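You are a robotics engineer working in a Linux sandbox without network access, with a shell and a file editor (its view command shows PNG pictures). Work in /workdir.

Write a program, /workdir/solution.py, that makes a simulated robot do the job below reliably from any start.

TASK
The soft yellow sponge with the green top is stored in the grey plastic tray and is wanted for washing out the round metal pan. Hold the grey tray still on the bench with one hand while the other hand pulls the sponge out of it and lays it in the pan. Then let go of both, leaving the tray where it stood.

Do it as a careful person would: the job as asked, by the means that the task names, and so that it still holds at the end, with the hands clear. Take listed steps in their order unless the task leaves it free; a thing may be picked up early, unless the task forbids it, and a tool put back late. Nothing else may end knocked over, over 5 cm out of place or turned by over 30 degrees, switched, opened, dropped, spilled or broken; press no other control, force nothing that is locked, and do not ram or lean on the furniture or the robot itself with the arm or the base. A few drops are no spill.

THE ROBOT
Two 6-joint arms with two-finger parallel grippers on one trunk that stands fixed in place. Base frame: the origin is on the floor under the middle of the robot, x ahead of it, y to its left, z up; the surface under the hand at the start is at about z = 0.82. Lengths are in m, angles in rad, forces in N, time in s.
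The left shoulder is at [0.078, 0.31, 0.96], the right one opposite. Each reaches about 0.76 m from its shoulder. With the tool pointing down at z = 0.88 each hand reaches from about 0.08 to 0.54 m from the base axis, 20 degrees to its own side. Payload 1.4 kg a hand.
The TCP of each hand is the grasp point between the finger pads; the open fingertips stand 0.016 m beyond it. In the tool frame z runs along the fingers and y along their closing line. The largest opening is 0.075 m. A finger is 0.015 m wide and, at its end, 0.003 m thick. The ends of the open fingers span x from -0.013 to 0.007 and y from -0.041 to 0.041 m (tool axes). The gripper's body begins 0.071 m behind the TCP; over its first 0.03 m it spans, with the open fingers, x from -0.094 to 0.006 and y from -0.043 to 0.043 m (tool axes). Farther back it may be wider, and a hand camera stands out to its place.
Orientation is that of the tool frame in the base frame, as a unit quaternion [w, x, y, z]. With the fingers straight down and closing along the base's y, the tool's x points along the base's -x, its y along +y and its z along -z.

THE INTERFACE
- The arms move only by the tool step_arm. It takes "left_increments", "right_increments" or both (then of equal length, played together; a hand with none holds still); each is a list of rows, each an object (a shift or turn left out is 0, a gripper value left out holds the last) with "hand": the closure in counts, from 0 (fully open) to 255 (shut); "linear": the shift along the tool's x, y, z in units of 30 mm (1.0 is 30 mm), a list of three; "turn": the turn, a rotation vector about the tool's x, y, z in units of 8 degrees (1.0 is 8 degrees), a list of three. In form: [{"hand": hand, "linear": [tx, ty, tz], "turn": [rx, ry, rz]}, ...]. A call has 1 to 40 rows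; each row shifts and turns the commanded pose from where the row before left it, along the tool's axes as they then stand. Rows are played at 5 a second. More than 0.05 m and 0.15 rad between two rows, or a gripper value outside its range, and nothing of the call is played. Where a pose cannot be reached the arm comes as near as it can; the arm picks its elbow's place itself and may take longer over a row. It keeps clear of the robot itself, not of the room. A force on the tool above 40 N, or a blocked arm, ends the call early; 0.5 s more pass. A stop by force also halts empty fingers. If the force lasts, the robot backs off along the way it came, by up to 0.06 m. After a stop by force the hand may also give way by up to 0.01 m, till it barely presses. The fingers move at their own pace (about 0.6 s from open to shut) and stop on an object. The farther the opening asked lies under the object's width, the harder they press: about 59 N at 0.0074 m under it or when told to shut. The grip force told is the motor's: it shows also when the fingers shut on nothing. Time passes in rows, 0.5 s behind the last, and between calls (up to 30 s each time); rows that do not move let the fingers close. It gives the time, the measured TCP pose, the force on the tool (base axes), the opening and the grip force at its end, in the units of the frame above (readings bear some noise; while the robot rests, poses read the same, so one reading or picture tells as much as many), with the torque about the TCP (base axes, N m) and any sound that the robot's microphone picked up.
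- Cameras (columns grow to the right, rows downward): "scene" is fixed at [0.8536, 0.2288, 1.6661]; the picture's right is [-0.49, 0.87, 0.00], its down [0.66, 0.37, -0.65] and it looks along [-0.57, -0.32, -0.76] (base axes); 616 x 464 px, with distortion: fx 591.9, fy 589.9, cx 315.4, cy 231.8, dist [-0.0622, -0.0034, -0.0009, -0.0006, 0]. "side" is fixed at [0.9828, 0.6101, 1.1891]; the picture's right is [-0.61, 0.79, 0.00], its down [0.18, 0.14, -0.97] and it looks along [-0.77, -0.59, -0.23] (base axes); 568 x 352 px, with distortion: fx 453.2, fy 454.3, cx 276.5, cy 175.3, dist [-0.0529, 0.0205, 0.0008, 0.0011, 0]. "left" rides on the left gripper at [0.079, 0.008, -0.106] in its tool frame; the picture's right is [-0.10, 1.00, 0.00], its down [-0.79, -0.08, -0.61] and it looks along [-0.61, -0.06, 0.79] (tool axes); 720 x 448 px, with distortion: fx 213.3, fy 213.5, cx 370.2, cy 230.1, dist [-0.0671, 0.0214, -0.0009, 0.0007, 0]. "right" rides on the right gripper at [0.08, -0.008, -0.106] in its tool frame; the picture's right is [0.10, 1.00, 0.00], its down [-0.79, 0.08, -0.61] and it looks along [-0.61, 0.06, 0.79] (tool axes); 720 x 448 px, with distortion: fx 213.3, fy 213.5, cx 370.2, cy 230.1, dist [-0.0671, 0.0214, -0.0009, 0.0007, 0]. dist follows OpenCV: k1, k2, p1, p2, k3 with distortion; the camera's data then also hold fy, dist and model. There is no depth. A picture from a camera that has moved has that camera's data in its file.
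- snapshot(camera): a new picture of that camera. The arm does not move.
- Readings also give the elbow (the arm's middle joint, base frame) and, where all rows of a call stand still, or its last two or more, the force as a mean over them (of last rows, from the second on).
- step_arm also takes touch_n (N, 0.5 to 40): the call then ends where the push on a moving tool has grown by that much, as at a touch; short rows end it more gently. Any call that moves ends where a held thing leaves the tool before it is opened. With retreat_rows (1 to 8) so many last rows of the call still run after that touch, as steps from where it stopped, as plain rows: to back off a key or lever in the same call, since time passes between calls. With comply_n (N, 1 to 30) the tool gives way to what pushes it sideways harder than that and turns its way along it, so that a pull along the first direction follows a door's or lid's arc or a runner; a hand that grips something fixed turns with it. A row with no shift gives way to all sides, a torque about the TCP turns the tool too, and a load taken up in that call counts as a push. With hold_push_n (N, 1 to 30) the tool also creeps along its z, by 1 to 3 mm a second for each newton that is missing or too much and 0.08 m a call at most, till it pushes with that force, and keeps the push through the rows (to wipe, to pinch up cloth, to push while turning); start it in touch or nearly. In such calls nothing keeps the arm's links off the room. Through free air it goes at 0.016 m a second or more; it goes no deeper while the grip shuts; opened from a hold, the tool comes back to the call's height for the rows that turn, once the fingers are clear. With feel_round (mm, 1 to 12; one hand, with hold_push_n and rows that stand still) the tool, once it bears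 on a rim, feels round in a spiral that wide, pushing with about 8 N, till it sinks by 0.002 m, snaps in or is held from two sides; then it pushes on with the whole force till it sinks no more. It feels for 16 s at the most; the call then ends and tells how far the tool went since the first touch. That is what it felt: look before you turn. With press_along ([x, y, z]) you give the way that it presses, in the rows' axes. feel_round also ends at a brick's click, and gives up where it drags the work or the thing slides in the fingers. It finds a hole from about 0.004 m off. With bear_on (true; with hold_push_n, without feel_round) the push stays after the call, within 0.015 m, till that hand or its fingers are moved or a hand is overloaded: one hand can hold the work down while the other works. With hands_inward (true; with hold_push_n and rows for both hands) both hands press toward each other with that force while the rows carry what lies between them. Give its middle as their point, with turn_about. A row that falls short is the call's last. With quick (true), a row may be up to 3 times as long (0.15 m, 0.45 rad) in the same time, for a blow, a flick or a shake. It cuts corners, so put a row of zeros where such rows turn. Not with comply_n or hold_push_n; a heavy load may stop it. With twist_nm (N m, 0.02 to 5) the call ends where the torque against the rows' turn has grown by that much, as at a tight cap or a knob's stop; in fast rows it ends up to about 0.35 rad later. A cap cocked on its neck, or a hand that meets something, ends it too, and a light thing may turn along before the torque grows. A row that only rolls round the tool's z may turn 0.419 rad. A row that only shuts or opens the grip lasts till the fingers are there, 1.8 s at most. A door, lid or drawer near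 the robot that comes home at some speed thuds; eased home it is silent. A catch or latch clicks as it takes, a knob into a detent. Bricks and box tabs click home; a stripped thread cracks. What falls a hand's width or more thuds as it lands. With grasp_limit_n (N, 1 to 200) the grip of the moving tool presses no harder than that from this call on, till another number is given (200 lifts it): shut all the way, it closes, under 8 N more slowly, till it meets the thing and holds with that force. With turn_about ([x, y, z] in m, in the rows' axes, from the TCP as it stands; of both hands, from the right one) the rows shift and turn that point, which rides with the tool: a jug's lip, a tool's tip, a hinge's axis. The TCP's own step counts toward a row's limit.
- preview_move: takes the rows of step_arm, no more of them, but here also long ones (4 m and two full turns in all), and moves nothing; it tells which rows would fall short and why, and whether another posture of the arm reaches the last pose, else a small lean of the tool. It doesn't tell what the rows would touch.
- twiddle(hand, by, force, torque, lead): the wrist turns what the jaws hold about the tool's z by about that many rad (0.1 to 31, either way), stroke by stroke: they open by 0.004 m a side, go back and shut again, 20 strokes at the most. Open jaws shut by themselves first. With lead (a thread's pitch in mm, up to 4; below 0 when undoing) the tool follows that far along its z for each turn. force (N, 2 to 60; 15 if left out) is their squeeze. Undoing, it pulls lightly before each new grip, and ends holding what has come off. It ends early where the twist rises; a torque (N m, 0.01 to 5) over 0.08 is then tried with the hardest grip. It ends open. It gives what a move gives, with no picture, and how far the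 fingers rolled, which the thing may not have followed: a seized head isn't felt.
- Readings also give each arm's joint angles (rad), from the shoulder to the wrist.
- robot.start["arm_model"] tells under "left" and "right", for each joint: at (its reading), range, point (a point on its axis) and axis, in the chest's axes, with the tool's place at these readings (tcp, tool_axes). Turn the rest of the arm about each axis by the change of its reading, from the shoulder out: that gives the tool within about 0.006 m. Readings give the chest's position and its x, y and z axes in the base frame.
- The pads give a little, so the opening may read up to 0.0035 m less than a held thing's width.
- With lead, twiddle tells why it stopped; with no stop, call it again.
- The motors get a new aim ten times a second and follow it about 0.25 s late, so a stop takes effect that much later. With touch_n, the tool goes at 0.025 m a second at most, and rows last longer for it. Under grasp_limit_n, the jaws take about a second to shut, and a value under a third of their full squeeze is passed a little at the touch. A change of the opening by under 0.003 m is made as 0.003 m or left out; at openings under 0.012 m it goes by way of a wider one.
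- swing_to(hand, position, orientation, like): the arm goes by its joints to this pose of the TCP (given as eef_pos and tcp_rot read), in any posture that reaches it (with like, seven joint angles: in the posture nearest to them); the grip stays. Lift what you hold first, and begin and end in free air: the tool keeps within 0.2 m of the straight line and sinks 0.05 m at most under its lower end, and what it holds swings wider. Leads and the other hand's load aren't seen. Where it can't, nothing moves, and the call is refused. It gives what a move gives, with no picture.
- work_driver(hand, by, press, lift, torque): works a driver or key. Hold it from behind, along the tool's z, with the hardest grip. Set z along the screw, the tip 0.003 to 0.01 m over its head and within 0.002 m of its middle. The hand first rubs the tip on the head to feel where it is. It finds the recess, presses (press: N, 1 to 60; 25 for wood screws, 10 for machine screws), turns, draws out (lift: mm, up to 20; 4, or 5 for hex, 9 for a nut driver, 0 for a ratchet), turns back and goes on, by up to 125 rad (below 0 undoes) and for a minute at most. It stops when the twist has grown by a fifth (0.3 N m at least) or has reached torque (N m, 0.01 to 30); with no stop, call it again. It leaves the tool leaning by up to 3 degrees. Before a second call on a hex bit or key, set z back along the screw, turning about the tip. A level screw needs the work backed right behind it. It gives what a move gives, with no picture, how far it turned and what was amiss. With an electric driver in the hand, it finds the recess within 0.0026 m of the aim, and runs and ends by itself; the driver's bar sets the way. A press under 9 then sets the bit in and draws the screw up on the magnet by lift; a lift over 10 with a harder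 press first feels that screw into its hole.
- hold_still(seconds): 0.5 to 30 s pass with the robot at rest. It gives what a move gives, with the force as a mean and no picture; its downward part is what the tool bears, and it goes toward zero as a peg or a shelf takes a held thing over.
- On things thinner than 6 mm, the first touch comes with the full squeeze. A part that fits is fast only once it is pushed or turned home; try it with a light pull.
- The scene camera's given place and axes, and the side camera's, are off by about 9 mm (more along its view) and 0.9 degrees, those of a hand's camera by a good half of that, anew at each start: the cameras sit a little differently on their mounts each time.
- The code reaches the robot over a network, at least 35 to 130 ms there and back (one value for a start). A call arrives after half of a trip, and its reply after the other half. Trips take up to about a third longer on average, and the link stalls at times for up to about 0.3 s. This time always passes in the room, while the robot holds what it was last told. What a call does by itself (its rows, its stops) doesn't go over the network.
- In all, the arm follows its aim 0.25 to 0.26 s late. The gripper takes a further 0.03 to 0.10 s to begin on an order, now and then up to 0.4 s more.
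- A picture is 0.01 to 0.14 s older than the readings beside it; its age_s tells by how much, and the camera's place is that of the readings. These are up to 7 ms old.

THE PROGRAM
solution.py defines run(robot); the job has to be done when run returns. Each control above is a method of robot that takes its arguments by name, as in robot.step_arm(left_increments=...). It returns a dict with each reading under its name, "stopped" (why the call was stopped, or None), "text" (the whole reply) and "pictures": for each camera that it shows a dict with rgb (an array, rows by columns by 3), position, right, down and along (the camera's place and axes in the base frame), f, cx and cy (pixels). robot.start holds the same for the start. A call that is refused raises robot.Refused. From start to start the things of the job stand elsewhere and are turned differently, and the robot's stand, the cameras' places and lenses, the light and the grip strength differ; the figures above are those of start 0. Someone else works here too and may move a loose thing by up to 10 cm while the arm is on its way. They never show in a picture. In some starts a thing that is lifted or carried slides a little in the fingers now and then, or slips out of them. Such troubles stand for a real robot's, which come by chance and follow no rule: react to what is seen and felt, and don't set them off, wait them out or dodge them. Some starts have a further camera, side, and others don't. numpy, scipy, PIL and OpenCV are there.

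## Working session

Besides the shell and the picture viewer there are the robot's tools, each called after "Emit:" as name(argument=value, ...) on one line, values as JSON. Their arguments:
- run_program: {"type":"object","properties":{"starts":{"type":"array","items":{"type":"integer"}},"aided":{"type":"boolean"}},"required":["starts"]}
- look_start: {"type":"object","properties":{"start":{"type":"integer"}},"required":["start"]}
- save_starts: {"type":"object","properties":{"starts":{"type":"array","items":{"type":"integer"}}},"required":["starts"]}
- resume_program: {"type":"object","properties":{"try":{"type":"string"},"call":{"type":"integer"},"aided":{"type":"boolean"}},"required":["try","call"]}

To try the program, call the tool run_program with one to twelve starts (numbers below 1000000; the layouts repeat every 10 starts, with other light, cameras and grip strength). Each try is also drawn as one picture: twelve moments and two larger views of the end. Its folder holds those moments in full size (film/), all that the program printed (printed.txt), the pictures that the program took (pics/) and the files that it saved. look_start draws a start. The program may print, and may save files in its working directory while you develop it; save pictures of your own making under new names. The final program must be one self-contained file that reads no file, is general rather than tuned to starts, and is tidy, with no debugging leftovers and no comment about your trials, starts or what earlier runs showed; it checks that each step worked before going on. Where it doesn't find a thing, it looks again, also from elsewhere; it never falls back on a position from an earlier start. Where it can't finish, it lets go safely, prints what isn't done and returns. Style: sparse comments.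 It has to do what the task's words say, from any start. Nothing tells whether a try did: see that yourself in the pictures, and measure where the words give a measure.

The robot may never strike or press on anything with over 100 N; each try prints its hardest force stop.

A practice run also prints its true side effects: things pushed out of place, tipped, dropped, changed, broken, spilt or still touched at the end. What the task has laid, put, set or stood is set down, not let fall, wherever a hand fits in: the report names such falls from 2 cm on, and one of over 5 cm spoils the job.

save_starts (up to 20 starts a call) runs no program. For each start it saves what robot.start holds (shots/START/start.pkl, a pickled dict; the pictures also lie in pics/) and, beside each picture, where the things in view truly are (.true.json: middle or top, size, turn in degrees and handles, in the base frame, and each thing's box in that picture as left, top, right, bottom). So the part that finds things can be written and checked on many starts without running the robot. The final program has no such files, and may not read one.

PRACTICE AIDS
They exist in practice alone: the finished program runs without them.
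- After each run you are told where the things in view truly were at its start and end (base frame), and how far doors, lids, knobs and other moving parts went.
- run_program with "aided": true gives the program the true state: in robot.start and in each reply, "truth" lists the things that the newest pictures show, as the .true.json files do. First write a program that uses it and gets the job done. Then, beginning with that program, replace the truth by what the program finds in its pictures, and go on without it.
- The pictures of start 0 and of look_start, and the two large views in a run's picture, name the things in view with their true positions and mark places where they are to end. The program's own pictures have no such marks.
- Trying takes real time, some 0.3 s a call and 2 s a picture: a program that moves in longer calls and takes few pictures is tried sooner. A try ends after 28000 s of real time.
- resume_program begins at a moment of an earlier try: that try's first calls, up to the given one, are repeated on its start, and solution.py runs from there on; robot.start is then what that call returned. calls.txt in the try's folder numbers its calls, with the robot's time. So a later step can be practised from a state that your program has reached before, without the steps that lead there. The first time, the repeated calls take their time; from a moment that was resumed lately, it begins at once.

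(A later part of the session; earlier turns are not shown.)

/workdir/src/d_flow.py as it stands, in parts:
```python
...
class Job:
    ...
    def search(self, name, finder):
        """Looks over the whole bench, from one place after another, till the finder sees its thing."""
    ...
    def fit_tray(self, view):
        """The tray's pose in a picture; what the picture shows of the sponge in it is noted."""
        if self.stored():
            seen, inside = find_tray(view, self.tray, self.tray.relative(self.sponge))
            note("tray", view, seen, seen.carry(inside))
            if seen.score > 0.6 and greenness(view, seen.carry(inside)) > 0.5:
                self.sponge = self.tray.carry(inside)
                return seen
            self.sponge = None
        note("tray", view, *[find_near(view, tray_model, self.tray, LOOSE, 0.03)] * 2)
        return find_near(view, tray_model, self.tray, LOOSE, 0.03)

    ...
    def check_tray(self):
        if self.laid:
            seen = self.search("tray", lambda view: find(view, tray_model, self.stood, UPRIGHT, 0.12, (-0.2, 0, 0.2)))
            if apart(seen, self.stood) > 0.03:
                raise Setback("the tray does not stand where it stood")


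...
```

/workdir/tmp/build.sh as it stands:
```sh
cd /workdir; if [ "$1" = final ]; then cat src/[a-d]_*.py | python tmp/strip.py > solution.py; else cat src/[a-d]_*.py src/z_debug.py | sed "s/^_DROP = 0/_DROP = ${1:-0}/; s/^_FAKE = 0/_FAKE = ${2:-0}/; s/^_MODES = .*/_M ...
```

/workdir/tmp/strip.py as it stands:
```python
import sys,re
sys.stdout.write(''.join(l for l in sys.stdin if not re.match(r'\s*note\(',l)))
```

View /workdir/tmp/m1.png

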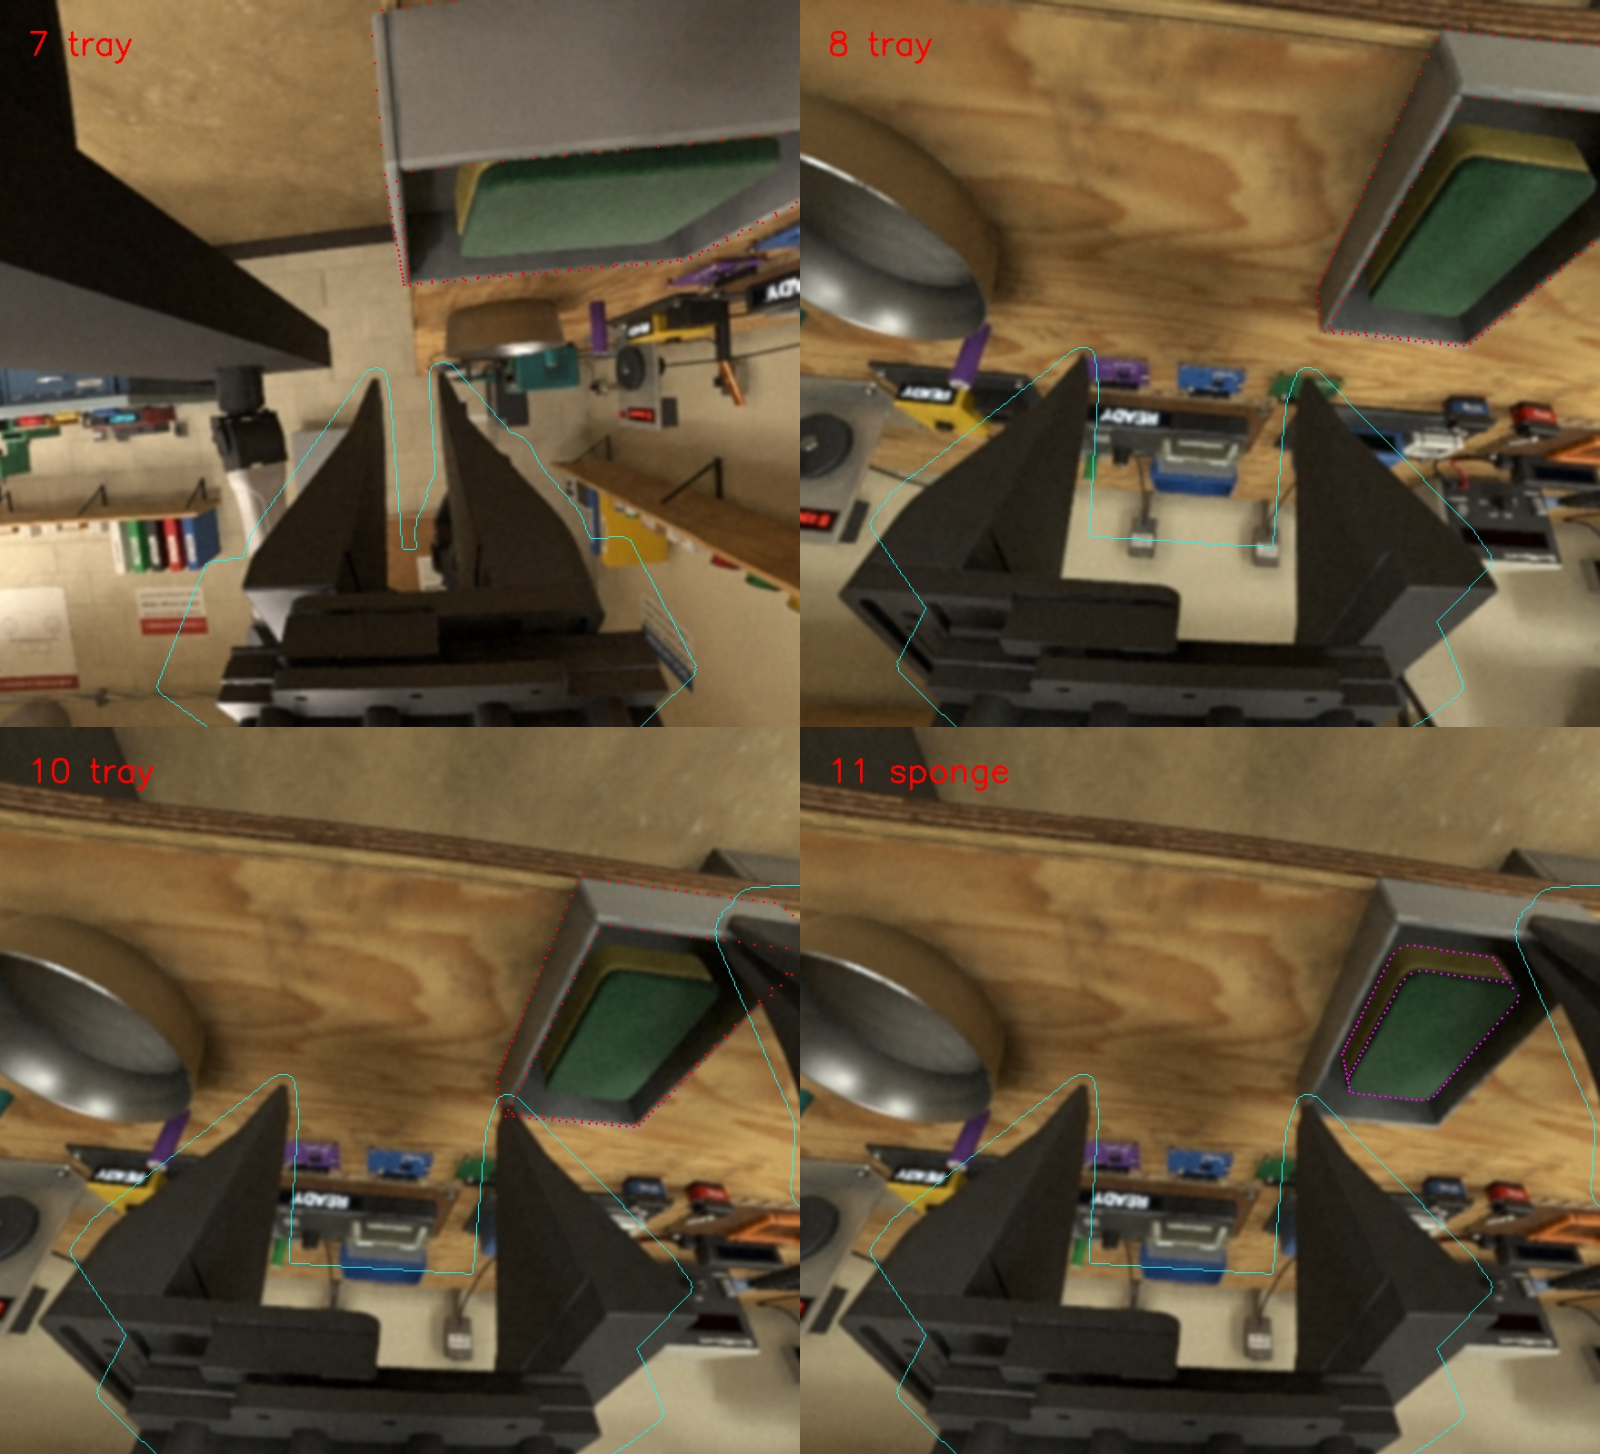

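```bash
cd /workdir; sed -i 's/greenness(view, seen.carry(inside)) > 0.5/greenness(view, seen.carry(inside)) > 0.25/; s/if apart(seen, self.stood) > 0.03:/if apart(seen, self.stood) > 0.04:/' src/d_flow.py; python - <<'EOF'
import glob,re,numpy as np
for d in sorted(glob.glob('runs/01[0-7]_*')):
    L=[l for l in open(d+'/notes.txt')]
    i=[k for k,l in enumerate(L) if l.startswith('at left')]
    if len(i)<2:continue
    nxt=[l for l in L[i[1]:] if ' tray ' in l and '| sp' in l][:3]
    sp=[np.array(re.search(r'sp \[(.*)\] (\S+)',l).expand(r'\1 \2').split(),float) for l in nxt]
    e=sp[-1]-[1.5,0,-1] if sp else np.zeros(3)
    a,b=[np.array(re.search(r'\[(.*?)\]',L[k])[1].split(),float) for k in i[:2]]
    if np.abs(e).max()>2.5: print(d[5:],np.round(e,1),L[i[0]][8:50],'|',L[i[1]].strip()[8:])
print(len(glob.glob('runs/01[0-7]_*')))
EOF
grep -ln "grip(" tmp/*.py tmp/src/* tmp/src_v1/* 2>/dev/null; grep -n "PINCH_FORCE\|grip(" tmp/src_v1/*.py | head -20
```

```text
010_start2 [1.3 9.4 9.2] [-0.6  0.2  0.3] [-0.1  0.2  0. ] F [0.1 1 | [-1.5  1.3 -2.1] [0.1 0.4 0.4] F [-0.3 -0.5  2.1] w 3.7 9.5
010_start6 [-2.6 -0.  -0.9] [-0.3  1.4 -1.7] [0.7 0.7 0.1] F [-0.1  0. | [ 0.6  1.1 -1.9] [0.3 0.3 0. ] F [ 0.5 -1.3  1.6] w 3.8 8.1
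011_start14 [ 3.6 10.  10.9] [-0.3  0.4  0.3] [-0.1 -0.2  0.2] F [ 0.2  | [-0.9  0.8 -0.8] [ 0.2 -0.2  0.1] F [-1.7  0.9  1.7] w 8.4 0.1
012_start2 [-8.0e-01  1.0e-01  1.8e+02] [-4.2  2.3 -4.7] [ 0.6  1.4 -0. ] F [ 0.1  | [-2.5  2.7 -5. ] [ 0.4  0.7 -0.1] F [-1.3 -1.3  2.5] w 3.7 14.6
013_start764 [0.9 5.6 6.2] [-0.4  0.4  0.6] [0.  0.  0.1] F [0.7 0.8  | [-0.2  0.4  0.1] [ 0.2 -0.   0.3] F [-0.2  0.   2.2] w 3.8 14.5
014_start2 [ -1.2  -0.2 179.8] [-1.  -0.2  0.2] [0.2 0.6 0. ] F [0.1 0.7  | [ 0.1 -0.8  0.3] [0.1 0.4 0.2] F [1.7 0.7 3.2] w 3.7 14.8
014_start8 [ 2.7 12.3 12.5] [-1.2 -0.9  1.6] [-0.4 -0.4  0.2] F [0.8 1 | [-1.8 -1.4  1.4] [-0.4 -0.3 -0. ] F [-0.3  1.   0.7] w 3.7 13.7
52
tmp/src/b_robot.py
tmp/src/d_flow.py
tmp/src_v1/b_robot.py
tmp/src_v1/d_flow.py
tmp/src_v1/b_robot.py:173:    def grip(self, opening, force=200):
tmp/src_v1/c_job.py:35:PINCH_OPENING, PINCH_DEPTH, PINCH_FORCE = 0.021, 0.015, 12
tmp/src_v1/d_flow.py:134:        hand.grip(PINCH_OPENING)
tmp/src_v1/d_flow.py:145:        hand.grip(0.009)
tmp/src_v1/d_flow.py:147:        hand.grip(0.003)
tmp/src_v1/d_flow.py:149:        hand.grip(0, PINCH_FORCE)
tmp/src_v1/d_flow.py:169:        hand.grip(0, GRASP_FORCE)
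tmp/src_v1/d_flow.py:191:        hand.grip(RELEASE_OPENING)
tmp/src_v1/d_flow.py:197:        hand.grip(PINCH_OPENING)
```

```bash
cd /workdir; sh tmp/build.sh final; grep -n "note\|_t(\|open(\|pickle\|truth\|FAKE\|DROP" solution.py; awk 'length>120' solution.py; grep -n "#" solution.py; sed -n 1,40p solution.py; sed -n '/^def best/,/^def green_patches/p;/^LOOSE/,/^def tool/p' solution.py
```

```text
1180 solution.py
938:        """The tray's pose in a picture; what the picture shows of the sponge in it is noted."""
23:# Geometry
79:# Vision
161:# A model lists the edges seen from an eye in the thing's frame: points, directions along
162:# the edges, directions across them in which the cue falls, and the cue.
427:# The robot
441:# The open fingers' outline as their camera sees it: z, and the y of the inner and the outer edge.
516:        self.range[2, 0] = 0.5  # the elbow stays bent
718:# Planning
870:# The job
"""Holds the tray by a wall with one hand while the other takes the sponge out and lays it in the pan.

Things are found by fitting models of their edges to the pictures. A hand's readings are corrected by what
its own camera sees, and the poses of both hands are planned together, as there is little room over the tray.
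"""
import itertools

import cv2
import numpy as np
from scipy.spatial import cKDTree
from scipy.spatial.transform import Rotation

BENCH = 0.82
TRAY = np.array([0.075, 0.055])
TRAY_RIM, TRAY_WALL, TRAY_FLOOR = 0.040, 0.003, 0.004
SPONGE = np.array([0.047, 0.0325])
SPONGE_HEIGHT, SPONGE_CORNER, SCOURER = 0.033, 0.008, 0.0075
PAN_RADIUS, PAN_RIM, PAN_FLOOR = 0.074, 0.050, 0.003
UP = np.array([0.0, 0.0, 1.0])
GREEN, PLAIN, LIGHT, FOAM = range(4)


# Geometry

def turn(vector):
    return Rotation.from_rotvec(vector).as_matrix()


def turn_between(a, b):
    return Rotation.from_matrix(b @ a.T).as_rotvec()


def wrap(angle, period=np.pi):
    return (angle + period / 2) % period - period / 2


class Pose:
    """A place and axes: of a hand its TCP, of a thing the middle of its underside."""

    def __init__(self, at, axes, score=0.0):
def best(poses):
    return max(poses, key=lambda pose: pose.score, default=ORIGIN)


def green_patches(view, z):
LOOSE = [0.02, 0.02, 0.02, 0.08, 0.08, 0.1]
UPRIGHT = [0.01, 0.01, 0.02, 0, 0, 0.1]
WIDE = (24, 16, 10, 6, 4, 3, 2)
TUMBLES = Rotation.from_euler("ZYX", list(itertools.product(
    range(0, 360, 15), (-25, 0, 25, 90), (0, 20, 40, 60, 90, 120, 140, 160, 180))), degrees=True).as_matrix()


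def find(view, model, guess, spread, reach, yaws=(0.0,), heights=(0.0,), keep=4):
    return best(refine(view, model, pose, spread, (5, 4, 3, 2, 2))
                for pose in sweep(view, model, guess, reach, yaws, heights, keep=keep))


def find_near(view, model, guess, spread, reach):
    seen = refine(view, model, guess, spread)
    if seen.score > 0.8:
        return seen
    return best([seen, find(view, model, guess, spread, reach, heights=(-0.012, 0, 0.012))])


def find_stored(view, spread):
    fits = [refine(view, sponge_model, patch, spread) for patch in green_patches(view, BENCH + TRAY_FLOOR)]
    return best(fit for fit in fits if greenness(view, fit) > 0.8)


def find_tumbled(view, expected=None):
    """Finds the sponge however it lies, first where it is expected."""
    def fit(guess, blob):
        sponge = refine(view, tumbled_model, guess, [0.015] * 3 + [0.2] * 3, (10, 7, 5, 3, 2, 2))
        sponge.score = (sponge.score + overlap(view, sponge, blob)) / 2
        return sponge

    blobs = list(foam_blobs(view))
    fits = [fit(expected, blob) for blob, _ in blobs if expected]
    if best(fits).score < 0.7:
        for blob, pixel in blobs:
            guesses = []
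            for axes in TUMBLES:
                height = BENCH + PAN_FLOOR - ((SPONGE_HULL - SPONGE_MIDDLE) @ axes[2]).min()
                guesses.append(Pose(view.on_plane(pixel, height)[0] - axes @ SPONGE_MIDDLE, axes))
            fits += [fit(guess, blob) for guess in sorted(guesses, key=lambda g: -overlap(view, g, blob))[:12]]
    return best(fits)


def find_tray(view, guess, inside):
    """Fits the tray with the sponge in it; gives the tray's pose and the sponge's pose in the tray."""
    def with_sponge(tray):
        shifted = refine(view, stored_model(inside), tray, [0.01, 0.01, 0, 0, 0, 0.1], WIDE)
        lying = tray.relative(shifted.carry(inside)) if shifted.score > 0.6 else inside
        return refine(view, filled_model(lying), tray, LOOSE, (3, 2, 2)), lying

    guesses = [guess]
    sponge = find_stored(view, LOOSE)
    if sponge.score > 0.4:
        yaw = guess.yaw + wrap(sponge.yaw - guess.carry(inside).yaw)
        guesses.append(level(*sponge.at[:2], BENCH, yaw))
    seeds = guesses + [refine(view, stored_model(inside), pose, LOOSE, WIDE) for pose in guesses]
    models = (filled_model(inside), tray_model)
    fits = [with_sponge(refine(view, model, pose, LOOSE)) for pose in seeds for model in models]
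    if max(fit.score for fit, _ in fits) < 0.85:
        fits += [with_sponge(find(view, model, pose, LOOSE, 0.03, (-0.1, 0, 0.1), np.arange(-2, 3) * 0.012))
                 for pose in guesses for model in models]
    return max(fits, key=lambda fit: fit[0].score - 3 * apart(fit[1], inside))


def on_bench(view, seen):
    """Slides a pose that was seen from afar along the line of sight till it stands on the bench."""
    x, y, _ = view.eye + (seen.at - view.eye) * (BENCH - view.eye[2]) / (seen.at[2] - view.eye[2])
    return level(x, y, BENCH, seen.yaw)


# The robot

FINGER_TIP, FINGER_FRONT, OPEN = 0.016, 0.006, 0.075
FINGER_Z = [0.016, 0.0, -0.020, -0.035, -0.047]
FINGER_BACK = [-0.008, -0.021, -0.040, -0.061, -0.096]
FINGER_THICKNESS = [0.003, 0.0055, 0.011, 0.018, 0.025]


def finger_section(z):
    """The x of a finger's back and its thickness at this z of the tool frame."""
    depth = -np.array(FINGER_Z)
    return np.interp(-z, depth, FINGER_BACK), np.interp(-z, depth, FINGER_THICKNESS)


# The open fingers' outline as their camera sees it: z, and the y of the inner and the outer edge.
FINGER_OUTLINE = np.array([[-0.026, 0.0403, 0.0501], [-0.013, 0.0390, 0.0446],
                           [0.0, 0.0382, 0.0422], [0.013, 0.0382, 0.0399]])


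def fingers_model(eye):
    z = np.linspace(0.013, -0.026, 20)
    inner, outer = (np.interp(z, FINGER_OUTLINE[:, 0], FINGER_OUTLINE[:, k]) for k in (1, 2))
    parts = []
    for side in (-1, 1):
        for x, y, inward in ((finger_section(z)[0], inner, side), (FINGER_FRONT + 0 * z, outer, -side)):
            points = np.c_[x, side * y, z]
            parts.append((points, np.gradient(points, axis=0) * 400, np.tile([0, inward, 0], (len(z), 1))))
        tip = np.array([[0.0047, side * (OPEN / 2 + 0.0015), FINGER_TIP]] * 6)
        parts.append((tip, np.tile([0, 1, 0], (6, 1)), np.tile(-UP, (6, 1))))
    points, along, across = (np.concatenate(column) for column in zip(*parts))
    return points, along, across, np.full(len(points), LIGHT)


def tool(heading, tilt, roll=0.0):
```

```bash
cd /workdir; sed -i 's/^BENCH = 0.82$/# Sizes in m; TRAY and SPONGE are half lengths and half widths.\nBENCH = 0.82/' src/a_vision.py; sh tmp/build.sh final; cp solution.py tmp/final_v1.py
```

```text
1181 solution.py
```

Emit:
run_program(starts=[3310,871,56202,4443,91904,615,200776,7137,38,640589,1502,88881])

```text
start 3310: the program ran to its end; ended at 68 s after 46 calls; force stops 0; side effects: none; picture: runs/018_start3310/film.png
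truly, at the start (base frame, m): parts tray middle [0.392, 0.12, 0.84], turned 0.0 degrees; sponge middle [0.393, 0.12, 0.84]; soil pan middle [0.418, -0.186, 0.845], turned -18.0 degrees; battery cell middle [0.552, -0.22, 0.852], turned -70.0 degrees; circuit board middle [0.592, -0.1, 0.828], turned -89.0 degrees; red servo horn middle [0.593, 0.346, 0.863], turned to 50.0 degrees (shut -80.0, open 80.0); servo middle [0.59, 0.36, 0.838], turned -96.0 degrees; circuit board middle [0.592, 0.0, 0.828], turned -90.0 degrees; blue servo horn middle [0.587, 0.265, 0.863], turned to -40.0 degrees (shut -80.0, open 80.0); battery cell middle [0.552, -0.4, 0.852], turned -70.0 degrees; servo middle [0.59, 0.28, 0.838], turned -86.0 degrees; board programmer flash key middle [0.692, -0.125, 0.865], slid to -0.0 (shut 0.0, open 0.003); circuit board middle [0.592, 0.1, 0.828], turned -92.0 degrees; cell tester contact arm middle [0.724, -0.25, 0.935], turned to 110.0 degrees (shut 0.0, open 110.0)
truly, at the end (base frame, m): parts tray middle [0.392, 0.12, 0.84], turned 0.0 degrees; sponge middle [0.416, -0.189, 0.84]; soil pan middle [0.418, -0.186, 0.845], turned -18.0 degrees; battery cell middle [0.552, -0.22, 0.852], turned -70.0 degrees; circuit board middle [0.592, -0.1, 0.828], turned -89.0 degrees; battery cell middle [0.552, -0.4, 0.852], turned -70.0 degrees; blue servo horn middle [0.587, 0.265, 0.863], turned to -40.0 degrees (shut -80.0, open 80.0); servo middle [0.59, 0.28, 0.838], turned -86.0 degrees; board programmer flash key middle [0.692, -0.125, 0.865], slid to -0.0 (shut 0.0, open 0.003); circuit board middle [0.592, 0.0, 0.828], turned -90.0 degrees; circuit board middle [0.592, 0.1, 0.828], turned -92.0 degrees; cell tester contact arm middle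 [0.724, -0.25, 0.935], turned to 110.0 degrees (shut 0.0, open 110.0); red servo horn middle [0.593, 0.346, 0.863], turned to 50.0 degrees (shut -80.0, open 80.0); cell tester test key middle [0.702, -0.33, 0.867], slid to -0.0 (shut 0.0, open 0.003); servo middle [0.59, 0.36, 0.838], turned -96.0 degrees; board programmer firmware dial middle [0.742, -0.106, 0.872], turned to 0.0 degrees (shut 0.0, open 120.0)
truly, parts that move: red servo horn turns from -80 (shut) to 80 (open) degrees: 50 at the start, 50 to 50 on the way, 50 at the end; blue servo horn turns from -80 (shut) to 80 (open) degrees: -40 at the start, -40 to -40 on the way, -40 at the end; board programmer flash key slides from 0 (shut) to 3 (open) mm: -0 at the start, -0 to -0 on the way, -0 at the end; cell tester contact arm turns from 0 (shut) to 110 (open) degrees: 110 at the start, 110 to 110 on the way, 110 at the end; board programmer safety lid turns from 0 (shut) to 100 (open) degrees: -0 at the start, -0 to -0 on the way, -0 at the end; board programmer firmware dial turns from 0 (shut) to 120 (open) degrees: 0 at the start, 0 to 0 on the way, 0 at the end; servo tester dial turns from 0 (shut) to 120 (open) degrees: 0 at the start, 0 to 0 on the way, 0 at the end; cell tester test key slides from 0 (shut) to 3 (open) mm: -0 at the start, -0 to -0 on the way, -0 at the end
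The sponge lies in the pan.

start 871: the program ran to its end; ended at 73 s after 48 calls; force stops 0; side effects: none; picture: runs/018_start871/film.png
truly, at the start (base frame, m): parts tray middle [0.452, 0.07, 0.84], turned 0.0 degrees; sponge middle [0.453, 0.07, 0.84]; soil pan middle [0.432, -0.317, 0.845], turned 1.0 degrees; battery cell middle [0.612, -0.27, 0.852], turned -70.0 degrees; red servo horn middle [0.593, 0.296, 0.863], turned to 50.0 degrees (shut -80.0, open 80.0); servo middle [0.59, 0.31, 0.838], turned -96.0 degrees; circuit board middle [0.592, -0.15, 0.828], turned -89.0 degrees; blue servo horn middle [0.587, 0.215, 0.863], turned to -40.0 degrees (shut -80.0, open 80.0); servo middle [0.59, 0.23, 0.838], turned -86.0 degrees; circuit board middle [0.592, -0.05, 0.828], turned -90.0 degrees; battery cell middle [0.612, -0.45, 0.852], turned -70.0 degrees; board programmer flash key middle [0.692, -0.175, 0.865], slid to -0.0 (shut 0.0, open 0.003); cell tester contact arm middle [0.724, -0.3, 0.935], turned to 110.0 degrees (shut 0.0, open 110.0); cell tester test key middle [0.702, -0.38, 0.867], slid to -0.0 (shut 0.0, open 0.003)
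truly, at the end (base frame, m): parts tray middle [0.451, 0.07, 0.84], turned 0.0 degrees; sponge middle [0.43, -0.318, 0.84]; soil pan middle [0.432, -0.317, 0.845], turned 1.0 degrees; battery cell middle [0.612, -0.27, 0.852], turned -70.0 degrees; battery cell middle [0.612, -0.45, 0.852], turned -70.0 degrees; blue servo horn middle [0.587, 0.215, 0.863], turned to -40.0 degrees (shut -80.0, open 80.0); cell tester test key middle [0.702, -0.38, 0.867], slid to -0.0 (shut 0.0, open 0.003); cell tester contact arm middle [0.724, -0.3, 0.935], turned to 110.0 degrees (shut 0.0, open 110.0); circuit board middle [0.592, 0.05, 0.828], turned -92.0 degrees; circuit board middle [0.592, -0.15, 0.828], turned -89.0 degrees; servo middle [0.59, 0.23, 0.838], turned -86.0 degrees; board programmer flash key middle [0.692, -0.175, 0.865], slid to -0.0 (shut 0.0, open 0.003); circuit board middle [0.592, -0.05, 0.828], turned -90.0 degrees; red servo horn middle [0.593, 0.296, 0.863], turned to 50.0 degrees (shut -80.0, open 80.0); servo middle [0.59, 0.31, 0.838], turned -96.0 degrees; servo tester dial middle [0.7, 0.14, 0.882], turned to 0.0 degrees (shut 0.0, open 120.0)
truly, parts that move: red servo horn turns from -80 (shut) to 80 (open) degrees: 50 at the start, 50 to 50 on the way, 50 at the end; blue servo horn turns from -80 (shut) to 80 (open) degrees: -40 at the start, -40 to -40 on the way, -40 at the end; board programmer flash key slides from 0 (shut) to 3 (open) mm: -0 at the start, -0 to -0 on the way, -0 at the end; cell tester contact arm turns from 0 (shut) to 110 (open) degrees: 110 at the start, 110 to 110 on the way, 110 at the end; cell tester test key slides from 0 (shut) to 3 (open) mm: -0 at the start, -0 to -0 on the way, -0 at the end; board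 programmer safety lid turns from 0 (shut) to 100 (open) degrees: -0 at the start, -0 to -0 on the way, -0 at the end; servo tester dial turns from 0 (shut) to 120 (open) degrees: 0 at the start, 0 to 0 on the way, 0 at the end; board programmer firmware dial turns from 0 (shut) to 120 (open) degrees: 0 at the start, 0 to 0 on the way, 0 at the end
The sponge lies in the pan.

start 56202: the program ran to its end; ended at 78 s after 51 calls; force stops 0; side effects: none; picture: runs/018_start56202/film.png
truly, at the start (base frame, m): parts tray middle [0.397, 0.07, 0.84], turned 0.0 degrees; sponge middle [0.398, 0.07, 0.84]; soil pan middle [0.4, -0.136, 0.845], turned 137.0 degrees; battery cell middle [0.557, -0.27, 0.852], turned -70.0 degrees; circuit board middle [0.592, -0.15, 0.828], turned -89.0 degrees; red servo horn middle [0.593, 0.296, 0.863], turned to 50.0 degrees (shut -80.0, open 80.0); circuit board middle [0.592, -0.05, 0.828], turned -90.0 degrees; servo middle [0.59, 0.31, 0.838], turned -96.0 degrees; battery cell middle [0.557, -0.45, 0.852], turned -70.0 degrees; blue servo horn middle [0.587, 0.215, 0.863], turned to -40.0 degrees (shut -80.0, open 80.0); servo middle [0.59, 0.23, 0.838], turned -86.0 degrees; circuit board middle [0.592, 0.05, 0.828], turned -92.0 degrees; first gear motor shaft middle [0.626, 0.625, 0.839], turned to -0.0 degrees (shut 0.0, open 360.0); board programmer flash key middle [0.692, -0.175, 0.865], slid to -0.0 (shut 0.0, open 0.003); gear motor middle [0.62, 0.674, 0.839], turned -82.0 degrees
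truly, at the end (base frame, m): parts tray middle [0.396, 0.07, 0.84], turned 0.0 degrees; sponge middle [0.399, -0.138, 0.84]; soil pan middle [0.4, -0.136, 0.845], turned 137.0 degrees; blue servo horn middle [0.587, 0.215, 0.863], turned to -40.0 degrees (shut -80.0, open 80.0); circuit board middle [0.592, 0.05, 0.828], turned -92.0 degrees; battery cell middle [0.557, -0.27, 0.852], turned -70.0 degrees; servo middle [0.59, 0.23, 0.838], turned -86.0 degrees; circuit board middle [0.592, -0.15, 0.828], turned -89.0 degrees; circuit board middle [0.592, -0.05, 0.828], turned -90.0 degrees; red servo horn middle [0.593, 0.296, 0.863], turned to 50.0 degrees (shut -80.0, open 80.0); servo middle [0.59, 0.31, 0.838], turned -96.0 degrees; servo tester dial middle [0.7, 0.14, 0.882], turned to 0.0 degrees (shut 0.0, open 120.0); board programmer flash key middle [0.692, -0.175, 0.865], slid to -0.0 (shut 0.0, open 0.003); battery cell middle [0.557, -0.45, 0.852], turned -70.0 degrees; board programmer safety lid middle [0.713, -0.052, 0.876], turned to -0.0 degrees (shut 0.0, open 100.0); cell tester contact arm middle [0.724, -0.3, 0.935], turned to 110.0 degrees (shut 0.0, open 110.0)
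truly, parts that move: red servo horn turns from -80 (shut) to 80 (open) degrees: 50 at the start, 50 to 50 on the way, 50 at the end; blue servo horn turns from -80 (shut) to 80 (open) degrees: -40 at the start, -40 to -40 on the way, -40 at the end; first gear motor shaft turns from 0 (shut) to 360 (open) degrees: -0 at the start, -0 to -0 on the way, -0 at the end; board programmer flash key slides from 0 (shut) to 3 (open) mm: -0 at the start, -0 to -0 on the way, -0 at the end; board programmer safety lid turns from 0 (shut) to 100 (open) degrees: -0 at the start, -0 to -0 on the way, -0 at the end; board programmer firmware dial turns from 0 (shut) to 120 (open) degrees: 0 at the start, 0 to 0 on the way, 0 at the end; servo tester dial turns from 0 (shut) to 120 (open) degrees: 0 at the start, 0 to 0 on the way, 0 at the end; cell tester contact arm turns from 0 (shut) to 110 (open) degrees: 110 at the start, 110 to 110 on the way, 110 at the end
The sponge lies in the pan.

start 4443: the program ran to its end; ended at 65 s after 45 calls; force stops 0; side effects: none; picture: runs/018_start4443/film.png
truly, at the start (base frame, m): parts tray middle [0.43, 0.103, 0.84], turned 0.0 degrees; sponge middle [0.431, 0.103, 0.84]; soil pan middle [0.401, -0.177, 0.845], turned 103.0 degrees; battery cell middle [0.59, -0.237, 0.852], turned -70.0 degrees; circuit board middle [0.592, -0.15, 0.828], turned -89.0 degrees; circuit board middle [0.592, -0.05, 0.828], turned -90.0 degrees; red servo horn middle [0.593, 0.296, 0.863], turned to 50.0 degrees (shut -80.0, open 80.0); servo middle [0.59, 0.31, 0.838], turned -96.0 degrees; circuit board middle [0.592, 0.05, 0.828], turned -92.0 degrees; blue servo horn middle [0.587, 0.215, 0.863], turned to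 -40.0 degrees (shut -80.0, open 80.0); servo middle [0.59, 0.23, 0.838], turned -86.0 degrees; board programmer flash key middle [0.692, -0.175, 0.865], slid to -0.0 (shut 0.0, open 0.003); battery cell middle [0.59, -0.417, 0.852], turned -70.0 degrees; board programmer safety lid middle [0.713, -0.052, 0.876], turned to -0.0 degrees (shut 0.0, open 100.0); gear motor middle [0.62, 0.674, 0.839], turned -82.0 degrees
truly, at the end (base frame, m): parts tray middle [0.43, 0.105, 0.84], turned 0.0 degrees; sponge middle [0.398, -0.178, 0.84]; soil pan middle [0.401, -0.177, 0.845], turned 103.0 degrees; blue servo horn middle [0.587, 0.215, 0.863], turned to -40.0 degrees (shut -80.0, open 80.0); servo middle [0.59, 0.23, 0.838], turned -86.0 degrees; red servo horn middle [0.593, 0.296, 0.863], turned to 50.0 degrees (shut -80.0, open 80.0); servo middle [0.59, 0.31, 0.838], turned -96.0 degrees; circuit board middle [0.592, 0.05, 0.828], turned -92.0 degrees; servo tester dial middle [0.7, 0.14, 0.882], turned to 0.0 degrees (shut 0.0, open 120.0); battery cell middle [0.59, -0.237, 0.852], turned -70.0 degrees; circuit board middle [0.592, -0.15, 0.828], turned -89.0 degrees; circuit board middle [0.592, -0.05, 0.828], turned -90.0 degrees; board programmer flash key middle [0.692, -0.175, 0.865], slid to -0.0 (shut 0.0, open 0.003); board programmer safety lid middle [0.713, -0.052, 0.876], turned to -0.0 degrees (shut 0.0, open 100.0); battery cell middle [0.59, -0.417, 0.852], turned -70.0 degrees; cell tester contact arm middle [0.724, -0.3, 0.935], turned to 110.0 degrees (shut 0.0, open 110.0)
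truly, parts that move: red servo horn turns from -80 (shut) to 80 (open) degrees: 50 at the start, 50 to 50 on the way, 50 at the end; blue servo horn turns from -80 (shut) to 80 (open) degrees: -40 at the start, -40 to -40 on the way, -40 at the end; board programmer flash key slides from 0 (shut) to 3 (open) mm: -0 at the start, -0 to -0 on the way, -0 at the end; board programmer safety lid turns from 0 (shut) to 100 (open) degrees: -0 at the start, -0 to -0 on the way, -0 at the end; servo tester dial turns from 0 (shut) to 120 (open) degrees: 0 at the start, 0 to 0 on the way, 0 at the end; board programmer firmware dial turns from 0 (shut) to 120 (open) degrees: 0 at the start, 0 to 0 on the way, 0 at the end; cell tester contact arm turns from 0 (shut) to 110 (open) degrees: 110 at the start, 110 to 110 on the way, 110 at the end
The sponge lies in the pan.

start 91904: the program ran to its end; ended at 75 s after 46 calls; force stops 0; side effects: none; picture: runs/018_start91904/film.png
truly, at the start (base frame, m): parts tray middle [0.384, 0.02, 0.84], turned 0.0 degrees; sponge middle [0.384, 0.02, 0.84]; soil pan middle [0.442, -0.183, 0.845], turned -119.0 degrees; battery cell middle [0.544, -0.32, 0.852], turned -70.0 degrees; circuit board middle [0.592, -0.2, 0.828], turned -89.0 degrees; circuit board middle [0.592, -0.1, 0.828], turned -90.0 degrees; red servo horn middle [0.593, 0.246, 0.863], turned to 50.0 degrees (shut -80.0, open 80.0); servo middle [0.59, 0.26, 0.838], turned -96.0 degrees; circuit board middle [0.592, 0.0, 0.828], turned -92.0 degrees; first gear motor shaft middle [0.626, 0.575, 0.839], turned to -0.0 degrees (shut 0.0, open 360.0); blue servo horn middle [0.587, 0.165, 0.863], turned to -40.0 degrees (shut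 -80.0, open 80.0); servo middle [0.59, 0.18, 0.838], turned -86.0 degrees; gear motor middle [0.62, 0.624, 0.839], turned -82.0 degrees; board programmer flash key middle [0.692, -0.225, 0.865], slid to -0.0 (shut 0.0, open 0.003); battery cell middle [0.544, -0.5, 0.852], turned -70.0 degrees
truly, at the end (base frame, m): parts tray middle [0.382, 0.02, 0.84], turned 0.0 degrees; sponge middle [0.44, -0.186, 0.84]; soil pan middle [0.442, -0.183, 0.845], turned -119.0 degrees; battery cell middle [0.544, -0.32, 0.852], turned -70.0 degrees; circuit board middle [0.592, -0.2, 0.828], turned -89.0 degrees; circuit board middle [0.592, -0.1, 0.828], turned -90.0 degrees; board programmer flash key middle [0.692, -0.225, 0.865], slid to -0.0 (shut 0.0, open 0.003); circuit board middle [0.592, 0.0, 0.828], turned -92.0 degrees; board programmer safety lid middle [0.713, -0.102, 0.876], turned to -0.0 degrees (shut 0.0, open 100.0); board programmer firmware dial middle [0.742, -0.206, 0.872], turned to 0.0 degrees (shut 0.0, open 120.0); cell tester contact arm middle [0.724, -0.35, 0.935], turned to 110.0 degrees (shut 0.0, open 110.0); blue servo horn middle [0.587, 0.165, 0.863], turned to -40.0 degrees (shut -80.0, open 80.0); battery cell middle [0.544, -0.5, 0.852], turned -70.0 degrees; servo middle [0.59, 0.18, 0.838], turned -86.0 degrees; cell tester test key middle [0.702, -0.43, 0.867], slid to -0.0 (shut 0.0, open 0.003); red servo horn middle [0.593, 0.246, 0.863], turned to 50.0 degrees (shut -80.0, open 80.0)
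truly, parts that move: red servo horn turns from -80 (shut) to 80 (open) degrees: 50 at the start, 50 to 50 on the way, 50 at the end; first gear motor shaft turns from 0 (shut) to 360 (open) degrees: -0 at the start, -0 to -0 on the way, -0 at the end; blue servo horn turns from -80 (shut) to 80 (open) degrees: -40 at the start, -40 to -40 on the way, -40 at the end; board programmer flash key slides from 0 (shut) to 3 (open) mm: -0 at the start, -0 to -0 on the way, -0 at the end; board programmer safety lid turns from 0 (shut) to 100 (open) degrees: -0 at the start, -0 to -0 on the way, -0 at the end; board programmer firmware dial turns from 0 (shut) to 120 (open) degrees: 0 at the start, 0 to 0 on the way, 0 at the end; servo tester dial turns from 0 (shut) to 120 (open) degrees: 0 at the start, 0 to 0 on the way, 0 at the end; cell tester contact arm turns from 0 (shut) to 110 (open) degrees: 110 at the start, 110 to 110 on the way, 110 at the end
The sponge lies in the pan.

start 615: the program ran to its end; ended at 72 s after 49 calls; force stops 0; side effects: none; picture: runs/018_start615/film.png
truly, at the start (base frame, m): parts tray middle [0.377, 0.12, 0.84], turned 0.0 degrees; sponge middle [0.378, 0.12, 0.84]; soil pan middle [0.393, -0.18, 0.845], turned 80.0 degrees; battery cell middle [0.537, -0.22, 0.852], turned -70.0 degrees; red servo horn middle [0.593, 0.346, 0.863], turned to 50.0 degrees (shut -80.0, open 80.0); servo middle [0.59, 0.36, 0.838], turned -96.0 degrees; circuit board middle [0.592, -0.1, 0.828], turned -89.0 degrees; battery cell middle [0.537, -0.4, 0.852], turned -70.0 degrees; blue servo horn middle [0.587, 0.265, 0.863], turned to -40.0 degrees (shut -80.0, open 80.0); servo middle [0.59, 0.28, 0.838],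 turned -86.0 degrees; circuit board middle [0.592, 0.0, 0.828], turned -90.0 degrees; board programmer flash key middle [0.692, -0.125, 0.865], slid to -0.0 (shut 0.0, open 0.003)
truly, at the end (base frame, m): parts tray middle [0.377, 0.119, 0.84], turned 0.0 degrees; sponge middle [0.389, -0.186, 0.84]; soil pan middle [0.393, -0.18, 0.845], turned 80.0 degrees; battery cell middle [0.537, -0.22, 0.852], turned -70.0 degrees; circuit board middle [0.592, -0.1, 0.828], turned -89.0 degrees; battery cell middle [0.537, -0.4, 0.852], turned -70.0 degrees; blue servo horn middle [0.587, 0.265, 0.863], turned to -40.0 degrees (shut -80.0, open 80.0); servo middle [0.59, 0.28, 0.838], turned -86.0 degrees; circuit board middle [0.592, 0.0, 0.828], turned -90.0 degrees; circuit board middle [0.592, 0.1, 0.828], turned -92.0 degrees; board programmer flash key middle [0.692, -0.125, 0.865], slid to -0.0 (shut 0.0, open 0.003); red servo horn middle [0.593, 0.346, 0.863], turned to 50.0 degrees (shut -80.0, open 80.0); cell tester contact arm middle [0.724, -0.25, 0.935], turned to 110.0 degrees (shut 0.0, open 110.0); servo middle [0.59, 0.36, 0.838], turned -96.0 degrees; cell tester test key middle [0.702, -0.33, 0.867], slid to -0.0 (shut 0.0, open 0.003); board programmer firmware dial middle [0.742, -0.106, 0.872], turned to 0.0 degrees (shut 0.0, open 120.0)
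truly, parts that move: red servo horn turns from -80 (shut) to 80 (open) degrees: 50 at the start, 50 to 50 on the way, 50 at the end; blue servo horn turns from -80 (shut) to 80 (open) degrees: -40 at the start, -40 to -40 on the way, -40 at the end; board programmer flash key slides from 0 (shut) to 3 (open) mm: -0 at the start, -0 to -0 on the way, -0 at the end; board programmer safety lid turns from 0 (shut) to 100 (open) degrees: -0 at the start, -0 to -0 on the way, -0 at the end; servo tester dial turns from 0 (shut) to 120 (open) degrees: 0 at the start, 0 to 0 on the way, 0 at the end; board programmer firmware dial turns from 0 (shut) to 120 (open) degrees: 0 at the start, 0 to 0 on the way, 0 at the end; cell tester contact arm turns from 0 (shut) to 110 (open) degrees: 110 at the start, 110 to 110 on the way, 110 at the end; cell tester test key slides from 0 (shut) to 3 (open) mm: -0 at the start, -0 to -0 on the way, -0 at the end
The sponge lies in the pan.

start 200776: the program ran to its end; ended at 68 s after 46 calls; force stops 0; side effects: none; picture: runs/018_start200776/film.png
truly, at the start (base frame, m): parts tray middle [0.431, 0.07, 0.84], turned 0.0 degrees; sponge middle [0.432, 0.07, 0.84]; soil pan middle [0.436, -0.21, 0.845], turned 39.0 degrees; battery cell middle [0.591, -0.27, 0.852], turned -70.0 degrees; circuit board middle [0.642, -0.15, 0.828], turned -89.0 degrees; red servo horn middle [0.643, 0.296, 0.863], turned to 50.0 degrees (shut -80.0, open 80.0); servo middle [0.64, 0.31, 0.838], turned -96.0 degrees; circuit board middle [0.642, -0.05, 0.828], turned -90.0 degrees; blue servo horn middle [0.637, 0.215, 0.863], turned to -40.0 degrees (shut -80.0, open 80.0); servo middle [0.64, 0.23, 0.838],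 turned -86.0 degrees
truly, at the end (base frame, m): parts tray middle [0.431, 0.07, 0.84], turned -1.0 degrees; sponge middle [0.435, -0.211, 0.84]; soil pan middle [0.436, -0.21, 0.845], turned 39.0 degrees; battery cell middle [0.591, -0.27, 0.852], turned -70.0 degrees; circuit board middle [0.642, -0.15, 0.828], turned -89.0 degrees; battery cell middle [0.591, -0.45, 0.852], turned -70.0 degrees; blue servo horn middle [0.637, 0.215, 0.863], turned to -40.0 degrees (shut -80.0, open 80.0); circuit board middle [0.642, -0.05, 0.828], turned -90.0 degrees; servo middle [0.64, 0.23, 0.838], turned -86.0 degrees; board programmer flash key middle [0.742, -0.175, 0.865], slid to -0.0 (shut 0.0, open 0.003); circuit board middle [0.642, 0.05, 0.828], turned -92.0 degrees; red servo horn middle [0.643, 0.296, 0.863], turned to 50.0 degrees (shut -80.0, open 80.0); cell tester contact arm middle [0.774, -0.3, 0.935], turned to 110.0 degrees (shut 0.0, open 110.0); servo middle [0.64, 0.31, 0.838], turned -96.0 degrees; board programmer firmware dial middle [0.792, -0.156, 0.872], turned to 0.0 degrees (shut 0.0, open 120.0); board programmer safety lid middle [0.763, -0.052, 0.876], turned to -0.0 degrees (shut 0.0, open 100.0)
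truly, parts that move: red servo horn turns from -80 (shut) to 80 (open) degrees: 50 at the start, 50 to 50 on the way, 50 at the end; blue servo horn turns from -80 (shut) to 80 (open) degrees: -40 at the start, -40 to -40 on the way, -40 at the end; board programmer safety lid turns from 0 (shut) to 100 (open) degrees: -0 at the start, -0 to -0 on the way, -0 at the end; board programmer flash key slides from 0 (shut) to 3 (open) mm: -0 at the start, -0 to -0 on the way, -0 at the end; servo tester dial turns from 0 (shut) to 120 (open) degrees: 0 at the start, 0 to 0 on the way, 0 at the end; board programmer firmware dial turns from 0 (shut) to 120 (open) degrees: 0 at the start, 0 to 0 on the way, 0 at the end; cell tester contact arm turns from 0 (shut) to 110 (open) degrees: 110 at the start, 110 to 110 on the way, 110 at the end; cell tester test key slides from 0 (shut) to 3 (open) mm: -0 at the start, -0 to -0 on the way, -0 at the end
The sponge lies in the pan.

start 7137: the program ran to its end; ended at 79 s after 49 calls; force stops 0; side effects: none; picture: runs/018_start7137/film.png
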